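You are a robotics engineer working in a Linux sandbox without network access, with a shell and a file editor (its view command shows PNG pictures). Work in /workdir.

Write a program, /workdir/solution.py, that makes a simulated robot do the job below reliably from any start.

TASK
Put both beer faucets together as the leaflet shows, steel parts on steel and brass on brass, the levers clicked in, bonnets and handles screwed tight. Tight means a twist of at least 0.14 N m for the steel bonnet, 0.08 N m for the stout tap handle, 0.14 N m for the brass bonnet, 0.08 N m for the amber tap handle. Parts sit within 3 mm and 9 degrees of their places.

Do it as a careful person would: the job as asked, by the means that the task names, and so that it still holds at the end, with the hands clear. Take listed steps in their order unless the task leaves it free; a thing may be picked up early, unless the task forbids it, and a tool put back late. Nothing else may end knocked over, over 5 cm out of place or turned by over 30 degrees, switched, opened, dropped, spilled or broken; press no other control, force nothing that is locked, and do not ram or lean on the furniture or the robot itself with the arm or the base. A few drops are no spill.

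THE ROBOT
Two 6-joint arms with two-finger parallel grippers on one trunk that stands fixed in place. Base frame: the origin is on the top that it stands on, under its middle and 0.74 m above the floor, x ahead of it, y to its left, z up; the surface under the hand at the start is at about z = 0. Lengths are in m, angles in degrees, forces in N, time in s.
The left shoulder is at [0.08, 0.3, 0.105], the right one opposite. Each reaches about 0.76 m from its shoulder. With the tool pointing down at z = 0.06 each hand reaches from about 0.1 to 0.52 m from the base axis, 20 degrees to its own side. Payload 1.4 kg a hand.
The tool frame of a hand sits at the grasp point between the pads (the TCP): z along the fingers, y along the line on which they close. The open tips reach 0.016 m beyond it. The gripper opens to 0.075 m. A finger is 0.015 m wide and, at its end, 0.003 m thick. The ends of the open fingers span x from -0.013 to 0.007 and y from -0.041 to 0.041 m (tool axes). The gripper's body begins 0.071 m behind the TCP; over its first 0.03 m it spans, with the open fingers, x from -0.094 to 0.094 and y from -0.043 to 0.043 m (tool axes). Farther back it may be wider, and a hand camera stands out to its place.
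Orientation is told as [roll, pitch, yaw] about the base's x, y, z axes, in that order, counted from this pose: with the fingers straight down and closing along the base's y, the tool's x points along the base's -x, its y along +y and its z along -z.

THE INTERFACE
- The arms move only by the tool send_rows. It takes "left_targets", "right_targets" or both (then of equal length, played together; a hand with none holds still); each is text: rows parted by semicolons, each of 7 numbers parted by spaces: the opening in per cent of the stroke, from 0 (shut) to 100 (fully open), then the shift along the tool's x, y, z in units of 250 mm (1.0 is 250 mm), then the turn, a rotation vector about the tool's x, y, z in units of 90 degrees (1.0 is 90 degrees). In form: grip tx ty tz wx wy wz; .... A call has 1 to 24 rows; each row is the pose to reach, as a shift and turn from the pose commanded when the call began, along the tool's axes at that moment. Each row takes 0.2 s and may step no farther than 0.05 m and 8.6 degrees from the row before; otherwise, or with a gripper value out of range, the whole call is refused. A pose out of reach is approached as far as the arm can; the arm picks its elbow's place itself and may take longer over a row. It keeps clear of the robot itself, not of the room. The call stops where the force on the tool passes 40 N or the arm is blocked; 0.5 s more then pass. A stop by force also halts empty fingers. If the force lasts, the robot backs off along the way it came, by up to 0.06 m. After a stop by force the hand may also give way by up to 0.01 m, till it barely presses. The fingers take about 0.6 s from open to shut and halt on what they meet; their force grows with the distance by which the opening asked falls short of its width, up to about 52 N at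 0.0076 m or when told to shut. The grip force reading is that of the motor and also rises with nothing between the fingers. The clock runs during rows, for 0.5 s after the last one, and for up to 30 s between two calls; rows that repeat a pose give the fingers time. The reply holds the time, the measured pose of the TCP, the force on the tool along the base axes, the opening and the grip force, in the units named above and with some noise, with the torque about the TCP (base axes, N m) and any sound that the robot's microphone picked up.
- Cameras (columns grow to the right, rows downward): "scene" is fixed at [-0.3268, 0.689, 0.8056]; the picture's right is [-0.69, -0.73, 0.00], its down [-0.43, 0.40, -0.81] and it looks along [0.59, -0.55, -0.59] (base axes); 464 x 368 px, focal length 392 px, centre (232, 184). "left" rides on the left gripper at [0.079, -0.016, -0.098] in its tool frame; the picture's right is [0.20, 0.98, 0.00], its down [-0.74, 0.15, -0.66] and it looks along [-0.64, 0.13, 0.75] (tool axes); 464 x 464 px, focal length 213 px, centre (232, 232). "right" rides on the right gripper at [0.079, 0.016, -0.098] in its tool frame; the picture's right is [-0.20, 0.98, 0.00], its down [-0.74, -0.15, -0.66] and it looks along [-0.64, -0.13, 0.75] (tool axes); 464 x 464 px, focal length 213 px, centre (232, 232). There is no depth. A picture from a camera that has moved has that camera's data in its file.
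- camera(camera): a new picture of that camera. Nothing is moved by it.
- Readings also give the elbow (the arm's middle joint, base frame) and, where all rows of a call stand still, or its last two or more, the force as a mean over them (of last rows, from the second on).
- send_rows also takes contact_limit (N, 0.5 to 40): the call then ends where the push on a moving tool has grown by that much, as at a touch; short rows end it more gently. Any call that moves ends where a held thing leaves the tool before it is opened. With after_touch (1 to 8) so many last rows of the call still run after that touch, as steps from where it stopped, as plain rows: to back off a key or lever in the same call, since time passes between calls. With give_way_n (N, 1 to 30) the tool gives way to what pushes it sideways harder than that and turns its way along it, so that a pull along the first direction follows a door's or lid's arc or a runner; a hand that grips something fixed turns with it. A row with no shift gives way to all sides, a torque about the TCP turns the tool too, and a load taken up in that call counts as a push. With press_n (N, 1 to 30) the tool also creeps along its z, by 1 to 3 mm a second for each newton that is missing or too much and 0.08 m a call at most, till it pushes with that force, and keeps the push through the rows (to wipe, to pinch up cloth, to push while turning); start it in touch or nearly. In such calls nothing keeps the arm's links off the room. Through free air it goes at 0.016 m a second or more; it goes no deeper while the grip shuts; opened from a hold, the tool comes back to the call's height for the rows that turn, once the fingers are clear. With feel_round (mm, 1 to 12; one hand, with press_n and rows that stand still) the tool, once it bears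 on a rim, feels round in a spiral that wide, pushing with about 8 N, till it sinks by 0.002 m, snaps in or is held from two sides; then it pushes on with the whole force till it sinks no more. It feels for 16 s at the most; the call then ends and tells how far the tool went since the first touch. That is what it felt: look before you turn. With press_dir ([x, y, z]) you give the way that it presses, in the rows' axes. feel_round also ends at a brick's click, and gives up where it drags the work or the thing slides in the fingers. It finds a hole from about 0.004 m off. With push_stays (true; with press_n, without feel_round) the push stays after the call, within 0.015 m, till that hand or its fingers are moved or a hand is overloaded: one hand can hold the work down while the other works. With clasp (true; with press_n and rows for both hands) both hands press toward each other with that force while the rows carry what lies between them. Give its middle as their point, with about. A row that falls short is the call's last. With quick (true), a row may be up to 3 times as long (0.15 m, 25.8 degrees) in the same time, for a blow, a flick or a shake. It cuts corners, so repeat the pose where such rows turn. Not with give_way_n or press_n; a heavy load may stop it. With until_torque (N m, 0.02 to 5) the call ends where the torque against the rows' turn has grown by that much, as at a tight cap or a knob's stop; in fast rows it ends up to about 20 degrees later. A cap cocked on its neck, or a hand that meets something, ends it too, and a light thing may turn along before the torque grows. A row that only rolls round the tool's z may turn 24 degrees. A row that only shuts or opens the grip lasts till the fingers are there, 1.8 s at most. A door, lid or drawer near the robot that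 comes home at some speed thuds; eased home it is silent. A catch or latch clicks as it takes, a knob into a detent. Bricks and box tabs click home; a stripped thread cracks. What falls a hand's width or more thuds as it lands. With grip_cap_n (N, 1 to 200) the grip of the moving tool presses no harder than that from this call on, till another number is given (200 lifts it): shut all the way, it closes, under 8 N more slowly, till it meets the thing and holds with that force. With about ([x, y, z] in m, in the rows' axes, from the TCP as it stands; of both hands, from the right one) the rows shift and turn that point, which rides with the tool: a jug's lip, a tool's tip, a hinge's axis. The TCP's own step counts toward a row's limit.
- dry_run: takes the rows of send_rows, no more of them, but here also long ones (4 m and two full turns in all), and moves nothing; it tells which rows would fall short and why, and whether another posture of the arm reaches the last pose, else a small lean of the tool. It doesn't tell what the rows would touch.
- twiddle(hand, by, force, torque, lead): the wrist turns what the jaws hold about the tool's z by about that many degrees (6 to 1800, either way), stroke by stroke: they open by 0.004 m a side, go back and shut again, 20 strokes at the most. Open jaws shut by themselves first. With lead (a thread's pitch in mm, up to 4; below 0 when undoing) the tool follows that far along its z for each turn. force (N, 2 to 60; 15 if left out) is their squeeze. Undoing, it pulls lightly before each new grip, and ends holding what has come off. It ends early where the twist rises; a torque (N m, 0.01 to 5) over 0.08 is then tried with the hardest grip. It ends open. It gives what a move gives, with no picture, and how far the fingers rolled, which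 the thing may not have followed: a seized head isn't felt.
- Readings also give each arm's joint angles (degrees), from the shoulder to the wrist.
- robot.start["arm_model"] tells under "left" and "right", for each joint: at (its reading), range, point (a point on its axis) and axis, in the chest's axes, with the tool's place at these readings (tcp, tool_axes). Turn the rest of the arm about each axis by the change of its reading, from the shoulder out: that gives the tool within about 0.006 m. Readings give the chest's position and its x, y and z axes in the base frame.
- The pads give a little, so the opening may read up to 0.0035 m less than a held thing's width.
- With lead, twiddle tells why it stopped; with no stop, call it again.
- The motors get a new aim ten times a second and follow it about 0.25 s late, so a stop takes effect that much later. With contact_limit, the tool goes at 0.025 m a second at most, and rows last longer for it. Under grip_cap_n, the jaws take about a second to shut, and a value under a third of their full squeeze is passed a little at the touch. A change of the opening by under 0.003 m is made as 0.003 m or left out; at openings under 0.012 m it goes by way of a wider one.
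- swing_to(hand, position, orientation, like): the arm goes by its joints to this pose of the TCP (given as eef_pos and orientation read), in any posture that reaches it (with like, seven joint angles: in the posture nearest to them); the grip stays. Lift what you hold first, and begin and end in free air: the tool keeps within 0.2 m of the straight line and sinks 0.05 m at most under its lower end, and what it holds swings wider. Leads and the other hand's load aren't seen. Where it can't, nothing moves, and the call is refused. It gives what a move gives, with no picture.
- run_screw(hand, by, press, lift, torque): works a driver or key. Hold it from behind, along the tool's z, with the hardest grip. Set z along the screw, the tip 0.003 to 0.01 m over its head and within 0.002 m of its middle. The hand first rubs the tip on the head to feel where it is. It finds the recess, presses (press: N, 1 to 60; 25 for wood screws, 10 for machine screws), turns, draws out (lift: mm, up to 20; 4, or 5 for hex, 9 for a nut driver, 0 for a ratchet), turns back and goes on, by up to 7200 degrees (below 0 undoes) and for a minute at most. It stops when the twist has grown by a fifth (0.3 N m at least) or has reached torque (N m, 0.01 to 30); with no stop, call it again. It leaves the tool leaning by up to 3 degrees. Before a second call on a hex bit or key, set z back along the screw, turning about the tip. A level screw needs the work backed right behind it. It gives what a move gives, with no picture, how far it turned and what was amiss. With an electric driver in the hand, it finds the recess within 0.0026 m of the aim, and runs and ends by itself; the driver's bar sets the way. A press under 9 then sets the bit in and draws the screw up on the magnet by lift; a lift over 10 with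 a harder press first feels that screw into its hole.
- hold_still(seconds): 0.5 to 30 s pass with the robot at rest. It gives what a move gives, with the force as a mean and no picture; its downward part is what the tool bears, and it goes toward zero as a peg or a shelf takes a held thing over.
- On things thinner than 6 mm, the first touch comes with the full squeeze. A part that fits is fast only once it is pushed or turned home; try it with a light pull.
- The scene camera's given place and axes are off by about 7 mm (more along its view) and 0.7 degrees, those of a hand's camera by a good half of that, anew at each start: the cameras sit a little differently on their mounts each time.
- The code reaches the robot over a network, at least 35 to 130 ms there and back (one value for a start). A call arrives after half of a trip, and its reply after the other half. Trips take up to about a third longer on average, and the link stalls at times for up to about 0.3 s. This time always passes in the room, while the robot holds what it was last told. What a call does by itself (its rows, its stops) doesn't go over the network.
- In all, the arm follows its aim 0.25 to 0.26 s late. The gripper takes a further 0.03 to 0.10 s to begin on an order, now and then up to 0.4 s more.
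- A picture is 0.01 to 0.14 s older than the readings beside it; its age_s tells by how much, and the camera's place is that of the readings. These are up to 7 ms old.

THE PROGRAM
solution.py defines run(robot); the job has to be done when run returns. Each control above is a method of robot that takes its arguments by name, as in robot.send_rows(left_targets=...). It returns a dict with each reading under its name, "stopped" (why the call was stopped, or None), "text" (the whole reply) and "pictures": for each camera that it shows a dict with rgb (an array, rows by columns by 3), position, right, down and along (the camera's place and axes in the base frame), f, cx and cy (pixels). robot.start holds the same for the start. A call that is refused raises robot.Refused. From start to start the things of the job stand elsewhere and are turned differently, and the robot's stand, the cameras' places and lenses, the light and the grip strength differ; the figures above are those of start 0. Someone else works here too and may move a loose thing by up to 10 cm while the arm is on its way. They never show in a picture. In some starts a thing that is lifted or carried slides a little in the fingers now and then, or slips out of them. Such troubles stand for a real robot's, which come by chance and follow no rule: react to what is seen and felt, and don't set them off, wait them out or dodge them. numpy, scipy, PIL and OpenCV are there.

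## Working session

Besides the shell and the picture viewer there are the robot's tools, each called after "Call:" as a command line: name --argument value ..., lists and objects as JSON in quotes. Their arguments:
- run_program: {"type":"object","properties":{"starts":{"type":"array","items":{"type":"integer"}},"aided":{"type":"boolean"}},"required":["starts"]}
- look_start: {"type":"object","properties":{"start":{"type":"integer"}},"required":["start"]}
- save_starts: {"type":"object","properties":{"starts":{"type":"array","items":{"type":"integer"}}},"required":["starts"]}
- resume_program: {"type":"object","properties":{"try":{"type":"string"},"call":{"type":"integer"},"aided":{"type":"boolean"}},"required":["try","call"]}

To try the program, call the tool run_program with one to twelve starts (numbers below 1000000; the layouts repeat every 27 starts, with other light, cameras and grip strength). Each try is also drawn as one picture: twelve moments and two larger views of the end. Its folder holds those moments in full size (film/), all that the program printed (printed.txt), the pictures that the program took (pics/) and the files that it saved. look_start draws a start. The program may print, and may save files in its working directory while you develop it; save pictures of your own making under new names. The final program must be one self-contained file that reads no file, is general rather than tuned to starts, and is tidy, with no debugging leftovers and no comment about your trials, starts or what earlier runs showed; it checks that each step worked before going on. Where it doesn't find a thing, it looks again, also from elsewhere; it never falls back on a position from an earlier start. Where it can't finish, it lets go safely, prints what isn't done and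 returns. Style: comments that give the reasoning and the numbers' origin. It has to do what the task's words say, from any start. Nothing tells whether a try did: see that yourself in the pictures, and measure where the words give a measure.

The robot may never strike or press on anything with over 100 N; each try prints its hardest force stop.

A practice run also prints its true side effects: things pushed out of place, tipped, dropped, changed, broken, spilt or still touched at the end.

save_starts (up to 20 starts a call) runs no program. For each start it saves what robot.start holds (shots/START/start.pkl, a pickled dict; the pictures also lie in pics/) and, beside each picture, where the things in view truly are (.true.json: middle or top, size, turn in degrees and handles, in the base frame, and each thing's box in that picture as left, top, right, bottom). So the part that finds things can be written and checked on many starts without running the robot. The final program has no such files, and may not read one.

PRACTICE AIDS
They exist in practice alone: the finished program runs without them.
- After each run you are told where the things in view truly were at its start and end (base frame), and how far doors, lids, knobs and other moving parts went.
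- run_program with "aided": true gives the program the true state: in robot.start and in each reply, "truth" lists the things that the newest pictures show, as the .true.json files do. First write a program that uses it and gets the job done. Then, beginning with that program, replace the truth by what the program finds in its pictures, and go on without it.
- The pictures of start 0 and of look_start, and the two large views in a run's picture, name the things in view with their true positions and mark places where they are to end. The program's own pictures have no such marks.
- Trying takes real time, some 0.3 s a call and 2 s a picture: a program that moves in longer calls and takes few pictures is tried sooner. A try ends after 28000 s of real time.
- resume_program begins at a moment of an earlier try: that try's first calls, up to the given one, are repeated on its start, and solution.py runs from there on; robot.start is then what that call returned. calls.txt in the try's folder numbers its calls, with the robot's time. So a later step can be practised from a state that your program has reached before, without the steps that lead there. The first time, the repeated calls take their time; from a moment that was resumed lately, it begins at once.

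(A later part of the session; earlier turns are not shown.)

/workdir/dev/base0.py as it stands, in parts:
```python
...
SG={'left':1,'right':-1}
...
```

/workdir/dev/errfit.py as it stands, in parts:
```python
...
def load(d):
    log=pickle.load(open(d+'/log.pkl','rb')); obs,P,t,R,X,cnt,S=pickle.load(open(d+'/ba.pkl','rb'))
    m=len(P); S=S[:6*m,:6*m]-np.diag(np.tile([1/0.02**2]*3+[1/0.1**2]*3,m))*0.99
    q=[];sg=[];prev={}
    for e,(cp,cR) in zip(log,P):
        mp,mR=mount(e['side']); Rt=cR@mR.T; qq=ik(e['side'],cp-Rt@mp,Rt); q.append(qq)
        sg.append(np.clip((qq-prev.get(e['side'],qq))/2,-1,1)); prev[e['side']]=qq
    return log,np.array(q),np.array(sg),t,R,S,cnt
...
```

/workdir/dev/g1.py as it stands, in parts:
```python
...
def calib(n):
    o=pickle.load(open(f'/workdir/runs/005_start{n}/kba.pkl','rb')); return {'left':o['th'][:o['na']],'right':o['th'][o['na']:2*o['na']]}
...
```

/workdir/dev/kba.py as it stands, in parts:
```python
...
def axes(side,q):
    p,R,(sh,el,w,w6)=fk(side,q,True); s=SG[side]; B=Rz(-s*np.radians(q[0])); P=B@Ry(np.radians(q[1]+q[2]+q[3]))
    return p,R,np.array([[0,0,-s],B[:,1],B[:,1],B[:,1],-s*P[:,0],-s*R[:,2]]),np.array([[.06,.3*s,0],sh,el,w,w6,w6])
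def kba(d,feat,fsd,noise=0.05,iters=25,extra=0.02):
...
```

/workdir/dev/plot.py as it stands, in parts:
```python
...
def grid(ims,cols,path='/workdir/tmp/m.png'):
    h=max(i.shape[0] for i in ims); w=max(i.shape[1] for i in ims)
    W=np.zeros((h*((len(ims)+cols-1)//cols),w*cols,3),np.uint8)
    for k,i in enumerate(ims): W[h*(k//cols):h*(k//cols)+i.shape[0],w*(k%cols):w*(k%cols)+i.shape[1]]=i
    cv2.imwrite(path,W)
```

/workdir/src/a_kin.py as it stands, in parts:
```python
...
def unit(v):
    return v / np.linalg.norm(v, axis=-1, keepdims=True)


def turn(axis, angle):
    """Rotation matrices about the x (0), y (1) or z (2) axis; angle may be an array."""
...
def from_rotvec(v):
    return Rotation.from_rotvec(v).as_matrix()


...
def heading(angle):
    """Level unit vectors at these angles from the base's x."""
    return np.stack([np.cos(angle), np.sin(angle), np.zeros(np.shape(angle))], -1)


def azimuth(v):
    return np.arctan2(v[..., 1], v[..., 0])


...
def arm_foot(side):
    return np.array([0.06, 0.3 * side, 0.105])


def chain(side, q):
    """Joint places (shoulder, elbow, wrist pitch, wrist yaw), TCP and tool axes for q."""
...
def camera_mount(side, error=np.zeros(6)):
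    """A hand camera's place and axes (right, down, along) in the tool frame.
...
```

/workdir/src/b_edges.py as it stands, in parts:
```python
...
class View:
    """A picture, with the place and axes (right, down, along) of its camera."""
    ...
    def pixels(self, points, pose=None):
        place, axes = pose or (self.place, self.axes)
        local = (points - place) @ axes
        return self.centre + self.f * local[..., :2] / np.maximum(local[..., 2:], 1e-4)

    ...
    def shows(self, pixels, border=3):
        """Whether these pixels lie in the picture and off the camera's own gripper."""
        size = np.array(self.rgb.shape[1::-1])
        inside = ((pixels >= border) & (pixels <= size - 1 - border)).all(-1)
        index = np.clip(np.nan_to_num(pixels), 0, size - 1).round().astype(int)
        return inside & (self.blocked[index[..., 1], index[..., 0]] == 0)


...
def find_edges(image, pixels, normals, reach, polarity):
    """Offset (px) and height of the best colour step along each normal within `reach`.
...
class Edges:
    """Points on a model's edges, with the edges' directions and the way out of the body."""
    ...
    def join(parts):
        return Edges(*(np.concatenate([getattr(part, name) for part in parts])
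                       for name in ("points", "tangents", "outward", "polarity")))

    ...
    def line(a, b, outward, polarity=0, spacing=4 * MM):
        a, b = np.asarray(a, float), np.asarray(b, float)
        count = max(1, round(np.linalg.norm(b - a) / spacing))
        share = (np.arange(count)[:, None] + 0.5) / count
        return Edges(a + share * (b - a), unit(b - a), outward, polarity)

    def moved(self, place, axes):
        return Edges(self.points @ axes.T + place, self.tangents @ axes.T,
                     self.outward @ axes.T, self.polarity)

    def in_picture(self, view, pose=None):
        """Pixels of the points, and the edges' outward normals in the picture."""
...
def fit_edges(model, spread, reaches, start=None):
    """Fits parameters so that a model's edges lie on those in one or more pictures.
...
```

```bash
cd /workdir; cat > src/c_models.py <<'E'


def corners(low, high):
    return np.array([[x, y, z] for x in (low[0], high[0]) for y in (low[1], high[1])
                     for z in (low[2], high[2])])


def ray_hits_box(eye, points, low, high):
    """Whether the box lies between the eye and each point."""
    way = points - eye
    way = np.where(abs(way) < 1e-9, 1e-9, way)
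    a, b = (np.asarray(low) - eye) / way, (np.asarray(high) - eye) / way
    enter, leave = np.minimum(a, b).max(-1), np.maximum(a, b).min(-1)
    return (enter < leave) & (enter < 1) & (leave > 0)


# ======================================================================================
# The gripper as its own camera sees it. Finger points are (x, distance out from the pad,
# z) in the tool frame, triangulated from pictures at several openings.
# ======================================================================================

FINGER_BACK = [((5.67, 3.25, 12.08), (5.64, 6.89, -8.13), (0, 1, 0), 8),
               ((5.82, 8.43, -14.56), (5.91, 22.1, -47.37), (0, 1, 0), 14),
               ((5.57, 0.6, 14.7), (5.57, 1.8, 14.7), (0, 0, 1), 1)]
FINGER_PAD = [((-9.0, -0.2, 10.57), (-34.54, 1.15, -17.33), (-1, -1, 0), 12),
              ((3.5, 0.15, 15.05), (-6.5, 0.06, 14.44), (0, -1, 1), 3)]
FINGER_PIECES = [
    np.array([(x, y, z) for x, z, thick in [(6, 15, 3), (-7, 15, 3), (6, -11, 7.5), (-29, -11, 7.5)]
              for y in (-0.3, thick)]) * MM,
    np.array([(x, y, z) for x, z, thick in [(6, -11, 7.5), (-29, -11, 7.5), (7, -54, 26),
                                            (8, -70, 26), (-60, -33, 10), (-94, -50, 14),
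                                            (-94, -70, 26)] for y in (0.5, thick)]) * MM]
GRIPPER_BODY = corners((-0.094, -0.052, -0.16), (0.009, 0.052, -0.06))


def on_finger(points, finger, opening):
    return np.asarray(points) * [1, finger, 1] + [0, finger * opening / 2, 0]


def finger_edges(opening):
    """The outlines of open fingers, dark against whatever lies behind them."""
    parts = []
    for finger in (-1, 1):
        for a, b, outward, count in FINGER_BACK + FINGER_PAD:
            a, b = on_finger(np.array([a, b]) * MM, finger, opening)
            parts.append(Edges.line(a, b, np.array(outward) * [1, finger, 1], 1,
                                    np.linalg.norm(b - a) / count))
    return Edges.join(parts)


def gripper_mask(view, mount, opening, margin=3):
    mask = np.zeros(view.rgb.shape[:2], np.uint8)
    pieces = [on_finger(piece, finger, opening) for piece in FINGER_PIECES for finger in (-1, 1)]
    for piece in pieces + [GRIPPER_BODY]:
        outline = cv2.convexHull((16 * view.pixels(piece, mount)).astype(np.int32))
        cv2.fillConvexPoly(mask, outline, 1, shift=4)
    return cv2.dilate(mask, cv2.getStructuringElement(cv2.MORPH_ELLIPSE, (2 * margin + 1,) * 2))
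E
cat > dev/sfit.py <<'E'
import sys; sys.path.insert(0,'/workdir/dev')
import g1,pickle
from plot import grid
for f in ('a_kin','b_edges','c_models'): exec(open(f'/workdir/src/{f}.py').read())
np.set_printoptions(precision=2,suppress=True,linewidth=170)
D0=dict(px=96.5,py=135.5,pz=3.5,bx0=15.5,bx1=80.5,by=105.5,bz=121.5,br=4,lx0=39.5,lx1=60.5,ly0=26.5,ly1=93.5,lz=121.5,tx0=-85.5,tx1=10,ty=102,tz=9,nx=-39.5,ny=60,nz=130,no=11.5,ni=8.7,z0=0,nb=11.5)
def ln(a,b,o,pol,n):
    a,b=np.array(a,float),np.array(b,float); return Edges(a+((np.arange(n)+.5)/n)[:,None]*(b-a),unit(b-a),o,pol)
def stand(d,eye,eye0):
    P=[];tag=[]
    def add(t,e): P.append(e); tag.extend([t]*len(e.points))
    def slab(t,x0,x1,y,z0,z1,pol,far=True):
        for ax,v,s in((0,x0,-1),(0,x1,1),(1,-y,-1),(1,y,1)):
            near=s*(eye0[ax]-round(v,2))>0; z=z0 if near else z1
            if not near and not far: continue
            if ax==0: add(t+'NF'[not near],ln((v,-y+.008,z),(v,y-.008,z),(s,0,0),pol,24))
            else: add(t+'NF'[not near],ln((x0+.008,v,z),(x1-.008,v,z),(0,s,0),pol,14))
    slab('plate',-d['px'],d['px'],d['py'],d['z0'],d['pz'],0)
    slab('tray',d['tx0'],d['tx1'],d['ty'],d['pz'],d['tz'],1)
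    slab('foot',d['bx0'],d['bx1'],d['by'],d['pz'],0,1,False)
    r=d['br']; lo=np.array([d['bx0']+r,-d['by']+r,.01]); hi=np.array([d['bx1']-r,d['by']-r,d['bz']-r]); lo0=np.array([.0155,-.1055,0]); hi0=np.array([.0805,.1055,.1215])
    for i,si,j,sj in [(0,a,1,b) for a in(-1,1) for b in(-1,1)]+[(i,a,2,1) for i in(0,1) for a in(-1,1)]:
        fi=si*(eye0[i]-(hi0 if si>0 else lo0)[i]); fj=sj*(eye0[j]-(hi0 if sj>0 else lo0)[j])
        if fi*fj>0 or min(abs(fi),abs(fj))<.01: continue
        k=3-i-j; a=np.zeros(3); a[i]=(hi if si>0 else lo)[i]; a[j]=(hi if sj>0 else lo)[j]; b=a.copy(); a[k]=lo[k]+.003; b[k]=hi[k]-.003
        n=unit(np.cross(b-a,a-eye)); n*=np.sign(n[i]*si+n[j]*sj); add('box',ln(a+r*n,b+r*n,n,1,[10,24,14][k]))
    for s in(-1,1):
        if eye0[2]>.15:
            for x,o in((d['lx0'],-1),(d['lx1'],1)): add('label',ln((x,s*(d['ly0']+.002),d['lz']),(x,s*(d['ly1']-.002),d['lz']),(o,0,0),-1,14))
            for y,o in((d['ly0'],-s),(d['ly1'],s)): add('label',ln((d['lx0']+.002,s*y,d['lz']),(d['lx1']-.002,s*y,d['lz']),(0,o,0),-1,6))
        c=np.array([d['nx'],s*d['ny'],d['nz']]); a0=azimuth(np.array([-.04,s*.06,0])-eye0)
        if eye0[2]>.17:
            a=a0+np.linspace(-1.4,1.4,9); add('rimo',Edges(c+d['no']*heading(a),heading(a+np.pi/2),heading(a),0))
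            a=a0+np.linspace(0,2*np.pi,14,endpoint=False); add('rimi',Edges(c+d['ni']*heading(a),heading(a+np.pi/2),heading(a),0))
        w=eye-c; h=np.arccos(d['nb']/np.hypot(*w[:2]))
        for sg in(-1,1):
            n=heading(azimuth(w)+sg*h); add('neck',ln(c+d['nb']*n-[0,0,.002],c+d['nb']*n-[0,0,.018],n,0,5))
    return Edges.join(P),np.array(tag)
def vis(E,tag,eye):
    hid=ray_hits_box(eye,E.points,(.0185,-.1025,0),(.0775,.1025,.118))
    for s in(-1,1):
        hid|=~np.isin(tag,['rimo','rimi','neck'])&(ray_hits_box(eye,E.points,(-.082,s*.06-.016,.055),(.015,s*.06+.016,.112))|ray_hits_box(eye,E.points,(-.054,s*.06-.014,.1),(-.026,s*.06+.014,.132)))
    return ~hid
if __name__=='__main__':
  K=list(D0); V0=np.array(list(D0.values()))*MM
  for n,S0 in((1,(.275,-.047,-.01)),(6,(.30,-.045,0.))):
    o=pickle.load(open(f'/workdir/runs/005_start{n}/kba.pkl','rb')); cal=g1.calib(n); VS=[]
    for i,e in enumerate(o['log']):
        if not o['ok'][i]: continue
        v=View(e['pic']); v.place,v.axes=o['t'][i],o['R'][i]; y=cal[e['side']]; v.blocked=gripper_mask(v,camera_mount(g1.SG[e['side']],np.r_[y[:3]*MM,y[3:6]*DEG]),.075); VS.append(v)
    VS=VS[::2]
    if n==6:
        X=o['X'][o['used']]; k=(abs(X[:,2]-.121)<.003)&(abs(X[:,1])<.16)&(X[:,0]>.25)&(X[:,0]<.42); S0=(np.median(X[k,0])-.05,np.mean(np.percentile(X[k,1],[3,97])),0); print(S0)
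    def fr(x): return np.r_[S0[0]+x[0],S0[1]+x[1],0],turn(2,S0[2]+x[2])
    TAG={}
    def model(x):
        out=[]; p,R=fr(x); d=dict(zip(K,V0+x[3:]))
        for v in VS:
            eye0=(v.place-p)@R; E,tag=stand(d,eye0,eye0); k=vis(E,tag,eye0); TAG[id(v)]=tag[k]
            def px(x,v=v,eye0=eye0,k=k):
                p,R=fr(x); return v.pixels(stand(dict(zip(K,V0+x[3:])),(v.place-p)@R,eye0)[0].points[k]@R.T+p)
            out.append((v,None,E[k].moved(p,R),px))
        return out
    r=fit_edges(model,[.02,.02,.1]+[1e-5]*len(K),[12,8,5]); r=fit_edges(model,[.02,.02,.1]+[.002]*len(K),[4,2.5,2,1.5],r.x)
    print(n,r.share,r.count,np.array(S0)*1e3+r.x[:3]*1e3); print(' '.join('%s=%.2f'%a for a in zip(K,(V0+r.x[3:])*1e3)))
    G={}; ims=[]
    for v,_,E,_ in model(r.x):
        p,nn=E.in_picture(v); g,h=find_edges(v.rgb,p,nn,1.5,E.polarity); s=v.shows(p)
        for t,gg,hh in zip(TAG[id(v)][s],g[s],h[s]): G.setdefault(t,[]).append((gg,hh))
        im=cv2.resize(v.rgb.astype('u1')[...,::-1],None,fx=1.4,fy=1.4,interpolation=cv2.INTER_CUBIC); cv2.drawContours(im,cv2.findContours(cv2.resize(v.blocked,im.shape[:2]),1,2)[0],-1,(255,255,0))
        for q,gg in zip(p[s],g[s]): cv2.circle(im,tuple(((q+.5)*1.4).astype(int)),1,(0,255,0) if abs(gg)<.4 else (0,0,255),-1)
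        ims.append(im[:560])
    for t,g in G.items(): g=np.array(g); print('   ',t,len(g),'med %.2f mad %.2f h %.0f'%(np.median(g[:,0]),1.48*np.median(abs(g[:,0]-np.median(g[:,0]))),np.median(g[:,1])),end=';')
    print()
  grid([ims[3],ims[12],ims[40]],3)
E
time python3 dev/sfit.py
```

```text
1 0.6626848018923713 5603 [275.32 -46.72   0.59]
px=96.60 py=132.88 pz=4.70 bx0=15.11 bx1=81.83 by=106.65 bz=119.72 br=1.93 lx0=38.43 lx1=59.15 ly0=26.81 ly1=91.81 lz=120.79 tx0=-86.80 tx1=8.65 ty=103.50 tz=12.26 nx=-40.59 ny=59.42 nz=130.18 no=11.18 ni=9.45 z0=0.70 nb=11.65
    plateF 804 med -0.10 mad 0.70 h 53;    plateN 766 med -0.11 mad 0.67 h 70;    trayF 604 med -0.09 mad 0.67 h 85;    trayN 971 med -0.08 mad 0.52 h 97;    footN 844 med -0.11 mad 0.62 h 23;    box 1388 med 0.00 mad 0.94 h 67;    rimo 372 med -0.10 mad 0.78 h 103;    rimi 589 med 0.03 mad 0.80 h 116;    neck 542 med -0.06 mad 0.95 h 60;    label 1576 med 0.04 mad 0.60 h 188;
(np.float64(0.2699799156003973), np.float64(-0.05156608754965255), 0)
6 0.6358875413450937 4614 [274.97 -52.49 -33.66]
px=96.73 py=133.69 pz=5.18 bx0=14.94 bx1=80.53 by=107.16 bz=119.41 br=-1.66 lx0=37.50 lx1=58.04 ly0=27.17 ly1=91.86 lz=122.41 tx0=-84.90 tx1=10.26 ty=104.55 tz=11.96 nx=-40.00 ny=58.82 nz=129.89 no=11.22 ni=8.33 z0=-0.67 nb=11.41
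    plateF 736 med -0.10 mad 0.88 h 32;    plateN 699 med 0.05 mad 0.64 h 73;    trayF 551 med -0.13 mad 0.91 h 37;    trayN 834 med -0.26 mad 0.74 h 91;    footN 801 med -0.12 mad 0.62 h 34;    box 1034 med 0.01 mad 0.72 h 79;    rimo 318 med -0.02 mad 0.85 h 107;    rimi 498 med -0.18 mad 0.81 h 126;    neck 431 med -0.05 mad 1.04 h 51;    label 1349 med 0.03 mad 0.64 h 237;
real	0m18.117s
user	0m19.431s
sys	0m0.400s
```

View /workdir/tmp/m.png

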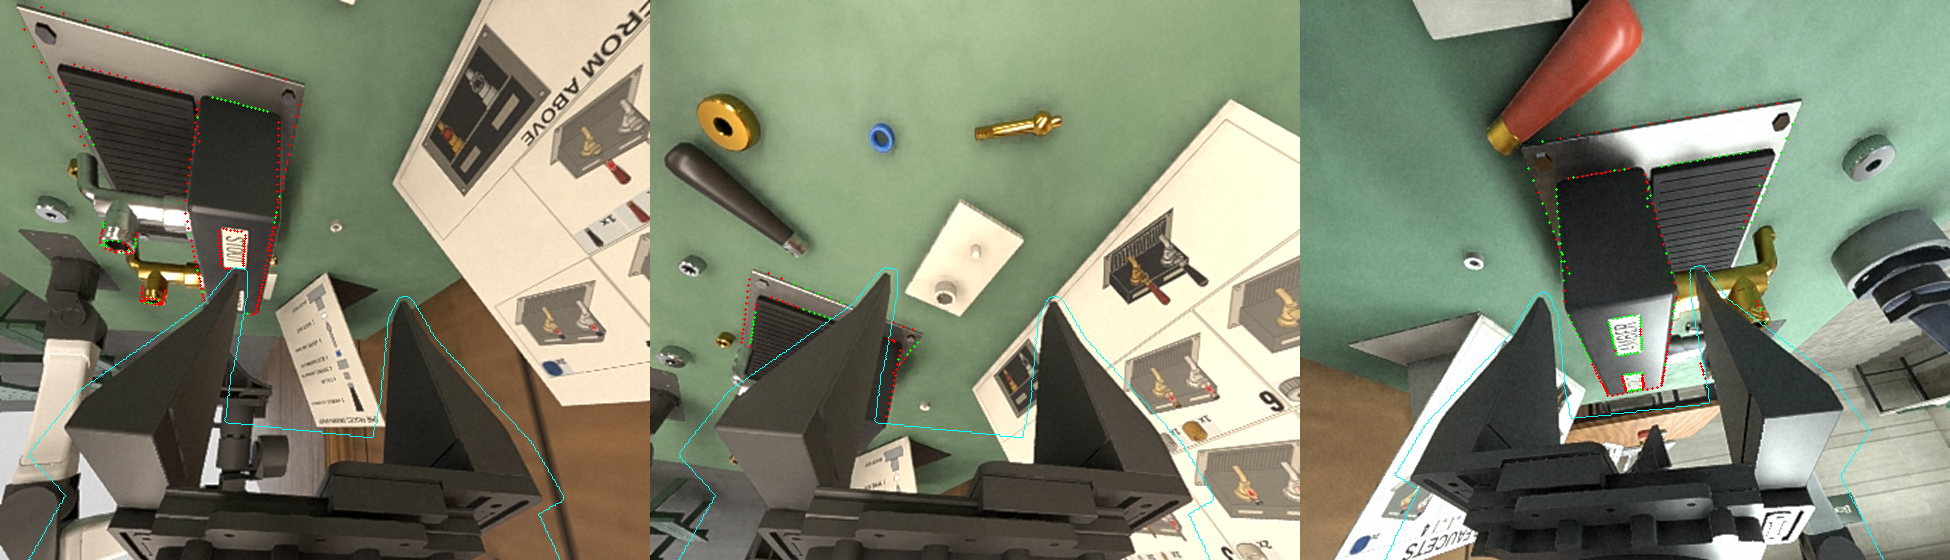

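```bash
cd /workdir; sed -i 's/^GRIPPER_BODY = .*/GRIPPER_BODY = corners((-0.094, -0.052, -0.16), (0.004, 0.052, -0.066))/' src/c_models.py; cat > dev/sfit2.py <<'E'
import sys; sys.path.insert(0,'/workdir/dev')
from sfit import *
import errfit
K=list(D0); D0.update(px=96.6,py=133.3,pz=5,bx0=15,bx1=81,by=107,bz=120,br=3,lx0=38,lx1=58.5,ly0=27,ly1=92,lz=121,tx0=-86,tx1=9.5,ty=104,tz=12,nx=-40); V0=np.array(list(D0.values()))*MM
GM={(1,1):[4.12,-2.27,-1.66,-0.11,-0.66,0.41],(1,-1):[3.13,2.99,-0.8,0.01,0,0.32],(2,1):[3.11,1.21,-1.79,0.2,0.04,-0.49],(2,-1):[0.27,-1.97,2.02,0.02,-0.01,0.13],(6,1):[2.43,1.46,-1.6,-0.12,0.14,0.38],(6,-1):[4.91,4.24,-8.26,0.17,-0.32,-0.03]}
U=np.r_[[MM]*3,[DEG]*3]
def run(n,S0,extra=1,dimsd=.002):
    o=pickle.load(open(f'/workdir/runs/005_start{n}/kba.pkl','rb')); cal=g1.calib(n); VS=[]
    for i,e in enumerate(o['log']):
        s=g1.SG[e['side']]; v=View(e['pic']); v.blocked=gripper_mask(v,camera_mount(s,GM[n,s]*U),.075); v.s=s; v.q=o['q'][i]*DEG; v.sg=o['sg'][i]; VS.append(v)
    # per arm: mount6, off6, give6 (factor), back6, base6, len6
    NA=36; sdA=np.r_[[.003]*3,[.4*DEG]*3,[2*DEG]*6,[.3]*6,[.05*DEG]*6,[.002*extra+1e-7]*3,[.5*DEG*extra+1e-7]*2,1e-7,[.001*extra+1e-7]*6]
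    m=len(VS); N=3+len(K)+2*NA+6*m; sd=np.r_[.02,.02,.1,[dimsd]*len(K),sdA,sdA,[.04*DEG]*(6*m)]; x=np.zeros(N); oa=3+len(K); ov=oa+2*NA
    for s,side in((1,'left'),(-1,'right')):
        y=cal[side]; a=oa+NA*(s<0); x[a:a+6]=y[:6]*U; x[a+6:a+12]=y[6:12]*DEG
    def cam(v,y,r):
        q=v.q+y[6:12]+sag(v.s,v.q)*(1+y[12:18])+(y[18:24]-np.array([.14,.02,.02,.02,.04,.02])*DEG)*v.sg+r
        J,p,R=chain(v.s,q); mp,mR=camera_mount(v.s,y[:6]); p=p+y[30]*unit(J[1]-J[0])+y[31]*unit(J[2]-J[1])+y[32]*unit(J[3]-J[2])+y[33]*unit(J[0]-arm_foot(v.s))+y[34]*turn(2,-v.s*q[0])[:,1]
        B=from_rotvec(y[27:30]); f=arm_foot(v.s)*[1,1,0]; return B@(p+R@mp-f)+f+y[24:27],B@R@mR
    def fr(x): return np.r_[S0[0]+x[0],S0[1]+x[1],0],turn(2,S0[2]+x[2])
    for reach in [8,6,4,3,2,1.5,1.5]:
        H=np.diag(sd**-2.); g=-x/sd**2; G={}
        for i,v in enumerate(VS):
            a=oa+NA*(v.s<0); y=x[a:a+NA]; r=x[ov+6*i:ov+6*i+6]; v.place,v.axes=cam(v,y,r)
            p,R=fr(x); eye0=(v.place-p)@R; E,tag=stand(dict(zip(K,V0+x[3:oa])),eye0,eye0); k=vis(E,tag,eye0); k&=v.shows(v.pixels(E.points@R.T+p))
            if k.sum()<10: continue
            W=E[k].moved(p,R); pix,nn=W.in_picture(v); gap,h=find_edges(v.rgb,pix,nn,reach,W.polarity)
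            def px(xx):
                p,R=fr(xx); return v.pixels(stand(dict(zip(K,V0+xx[3:])),eye0,eye0)[0].points[k]@R.T+p)
            J1=np.stack([((px(x[:oa]+1e-6*e)-pix)*nn).sum(1)/1e-6 for e in np.eye(oa)],1)
            Jc=np.stack([((v.pixels(W.points,(v.place+1e-6*e[:3],from_rotvec(1e-6*e[3:])@v.axes))-pix)*nn).sum(1)/1e-6 for e in np.eye(6)],1)
            Dk=[]
            for e in np.eye(NA+6):
                t,Rr=cam(v,y+1e-6*e[:NA],r+1e-6*e[NA:]); dR=Rr@v.axes.T; Dk.append(np.r_[t-v.place,dR[2,1],dR[0,2],dR[1,0]]/1e-6)
            J=np.c_[J1,Jc@np.array(Dk).T]; idx=np.r_[0:oa,a:a+NA,ov+6*i:ov+6*i+6]
            w=np.clip(h/14-.5,0,1)/.36/(1+(gap/max(.6,reach/2))**2)**2
            H[np.ix_(idx,idx)]+=J.T@(J*w[:,None]); g[idx]+=J.T@(w*gap)
            for t,gg,hh in zip(tag[k],gap,h): G.setdefault(t,[]).append((gg,hh))
        x+=np.linalg.solve(H,g)
    ps=np.sqrt(np.diag(np.linalg.inv(H)))
    print(n,extra,np.array(S0)*1e3+x[:3]*1e3); print(' '.join('%s=%.2f'%a for a in zip(K,(V0+x[3:oa])*1e3)))
    print(' '.join('%s %.2f/%.2f'%(t,np.median(np.array(g)[:,0]),1.48*np.median(abs(np.array(g)[:,0]))) for t,g in G.items()))
    UU=np.r_[U,[DEG]*6,[1]*6,[DEG]*6,U,[MM]*6]
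    for s in(1,-1):
        a=oa+NA*(s<0); y=x[a:a+NA]/UU; print(' mount',y[:6],'vs',GM[n,s],'off',y[6:12],'\n give',y[12:18],'back',y[18:24],*(['\n base',y[24:30],'len',y[30:]] if extra else []))
    print(' res',x[ov:].reshape(-1,6).std(0)/DEG,np.median(ps[ov:].reshape(-1,6),0)/DEG)
    return VS,x
if __name__=='__main__':
    for ex in (0,1):
        for n,S0 in((1,(.2753,-.0467,0)),(6,(.275,-.0525,-.0337))):
            VS,x=run(n,S0,ex)
E
time OMP_NUM_THREADS=1 python3 dev/sfit2.py
```

```text
1 0 [275.38 -46.17   4.34]
px=96.47 py=134.38 pz=4.60 bx0=15.08 bx1=81.54 by=107.18 bz=118.49 br=0.24 lx0=38.43 lx1=59.39 ly0=27.07 ly1=92.42 lz=121.05 tx0=-86.54 tx1=8.49 ty=104.28 tz=12.72 nx=-41.14 ny=60.02 nz=129.64 no=11.62 ni=8.21 z0=2.02 nb=11.84
plateF -0.04/0.49 plateN 0.04/0.35 trayF -0.04/0.27 trayN -0.00/0.18 footN -0.08/0.50 box -0.04/0.41 rimo 0.32/1.06 rimi -0.21/0.74 neck 0.03/0.56 label 0.09/0.26
 mount [ 5.05 -3.47  0.28 -0.24 -0.82  0.22] vs [4.12, -2.27, -1.66, -0.11, -0.66, 0.41] off [-0.34  0.43 -1.17  1.05 -0.13 -2.82] 
 give [ 0.   -0.03  0.22  0.31 -0.02  0.  ] back [ 0.02 -0.03 -0.02  0.   -0.02  0.02]
 mount [ 3.2   2.23 -0.05 -0.03  0.01  0.03] vs [3.13, 2.99, -0.8, 0.01, 0, 0.32] off [-0.23  0.08 -0.76  0.22 -1.65  2.44] 
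 give [-0.    0.24  0.16 -0.27 -0.12 -0.  ] back [ 0.03 -0.03 -0.02 -0.03 -0.   -0.03]
 res [0.03 0.02 0.03 0.03 0.03 0.02] [0.03 0.04 0.03 0.03 0.03 0.04]
6 0 [274.22 -54.38 -29.54]
px=96.28 py=133.78 pz=5.31 bx0=14.45 bx1=80.78 by=107.01 bz=119.42 br=-0.05 lx0=37.61 lx1=58.36 ly0=27.06 ly1=91.81 lz=121.95 tx0=-86.65 tx1=8.32 ty=104.13 tz=13.58 nx=-41.33 ny=59.60 nz=130.28 no=10.67 ni=8.30 z0=2.72 nb=11.27
plateF -0.06/0.42 plateN 0.02/0.26 trayF -0.03/0.23 trayN -0.01/0.16 footN -0.07/0.36 box -0.01/0.29 rimo 0.06/0.95 rimi -0.23/0.71 neck 0.08/0.74 label 0.07/0.21
 mount [ 2.15  0.54 -2.61 -0.13  0.16 -0.02] vs [2.43, 1.46, -1.6, -0.12, 0.14, 0.38] off [ 1.73 -0.59  0.16 -2.28  0.35 -0.3 ] 
 give [ 0.    0.28 -0.1  -0.37 -0.19  0.  ] back [ 0.02 -0.   -0.02 -0.01 -0.   -0.  ]
 mount [ 6.36  3.84 -7.63  0.02 -0.52 -0.02] vs [4.91, 4.24, -8.26, 0.17, -0.32, -0.03] off [-2.64 -0.79  0.14  2.06 -1.98  2.42] 
 give [-0.    0.6  -0.12  0.4   0.13 -0.  ] back [ 0.03 -0.01 -0.02 -0.01  0.   -0.02]
 res [0.03 0.02 0.03 0.03 0.02 0.02] [0.03 0.04 0.03 0.03 0.03 0.04]
1 1 [275.99 -45.71   4.58]
px=96.67 py=134.59 pz=4.55 bx0=14.68 bx1=80.86 by=107.07 bz=118.46 br=-0.77 lx0=37.63 lx1=58.66 ly0=26.94 ly1=92.15 lz=121.40 tx0=-86.79 tx1=8.31 ty=104.50 tz=12.54 nx=-42.00 ny=59.86 nz=129.52 no=11.69 ni=8.19 z0=2.04 nb=11.84
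plateF -0.05/0.45 plateN 0.04/0.29 trayF -0.04/0.27 trayN -0.01/0.15 footN -0.12/0.49 box -0.02/0.36 rimo 0.24/1.03 rimi -0.20/0.73 neck 0.02/0.57 label 0.08/0.25
 mount [ 4.14 -2.67 -0.84 -0.12 -0.76  0.19] vs [4.12, -2.27, -1.66, -0.11, -0.66, 0.41] off [-0.31  0.56 -1.14  1.15 -0.29 -2.68] 
 give [ 0.    0.05  0.08 -0.37  0.21  0.  ] back [ 0.01 -0.01  0.01  0.   -0.03 -0.01] 
 base [ 0.01  1.45 -2.2   0.29 -0.68  0.  ] len [-0.45 -0.93 -0.91  1.08  1.1   0.  ]
 mount [ 3.46  2.24  0.2  -0.08 -0.11  0.03] vs [3.13, 2.99, -0.8, 0.01, 0, 0.32] off [-0.24 -0.09 -0.3  -0.01 -1.81  2.47] 
 give [ 0.    0.3  -0.01 -0.02 -0.06  0.  ] back [ 0.01 -0.    0.   -0.02 -0.   -0.03] 
 base [-0.02 -1.46  1.67 -0.41 -0.36 -0.  ] len [-0.49  0.45  0.32  1.06  0.12  0.  ]
 res [0.03 0.01 0.02 0.03 0.02 0.01] [0.03 0.04 0.03 0.03 0.03 0.04]
6 1 [275.01 -54.5  -27.62]
px=96.63 py=134.33 pz=4.19 bx0=14.42 bx1=80.81 by=107.34 bz=118.56 br=-0.59 lx0=37.50 lx1=58.32 ly0=27.18 ly1=92.22 lz=121.33 tx0=-86.97 tx1=8.32 ty=104.54 tz=12.49 nx=-41.66 ny=59.88 nz=129.52 no=10.79 ni=8.26 z0=1.65 nb=11.31
plateF -0.05/0.40 plateN 0.03/0.24 trayF -0.02/0.23 trayN -0.01/0.14 footN -0.08/0.35 box 0.00/0.28 rimo 0.05/0.95 rimi -0.23/0.67 neck 0.08/0.70 label 0.06/0.20
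 mount [ 2.16  0.46 -1.73 -0.16  0.11 -0.03] vs [2.43, 1.46, -1.6, -0.12, 0.14, 0.38] off [ 1.84 -0.49  0.02 -2.32  0.22 -0.07] 
 give [ 0.    0.1  -0.06 -0.42  0.23  0.  ] back [ 0.    0.01  0.01  0.   -0.01 -0.01] 
 base [-0.42  2.12  1.32  0.25 -0.04 -0.  ] len [-0.6  -0.62 -0.18  0.49  1.24  0.  ]
 mount [ 6.47  3.8  -8.44 -0.   -0.49 -0.01] vs [4.91, 4.24, -8.26, 0.17, -0.32, -0.03] off [-2.5  -0.6  -0.11  2.23 -1.98  2.43] 
 give [ 0.    0.47 -0.1   0.21 -0.1   0.  ] back [ 0.01  0.    0.01 -0.02  0.   -0.02] 
 base [ 0.42 -2.1  -1.07  0.02 -0.16 -0.  ] len [-0.98  0.51  0.17  0.38  0.48  0.  ]
 res [0.02 0.01 0.02 0.02 0.02 0.01] [0.03 0.04 0.03 0.03 0.03 0.04]
real	1m52.215s
user	1m51.524s
sys	0m0.620s
```

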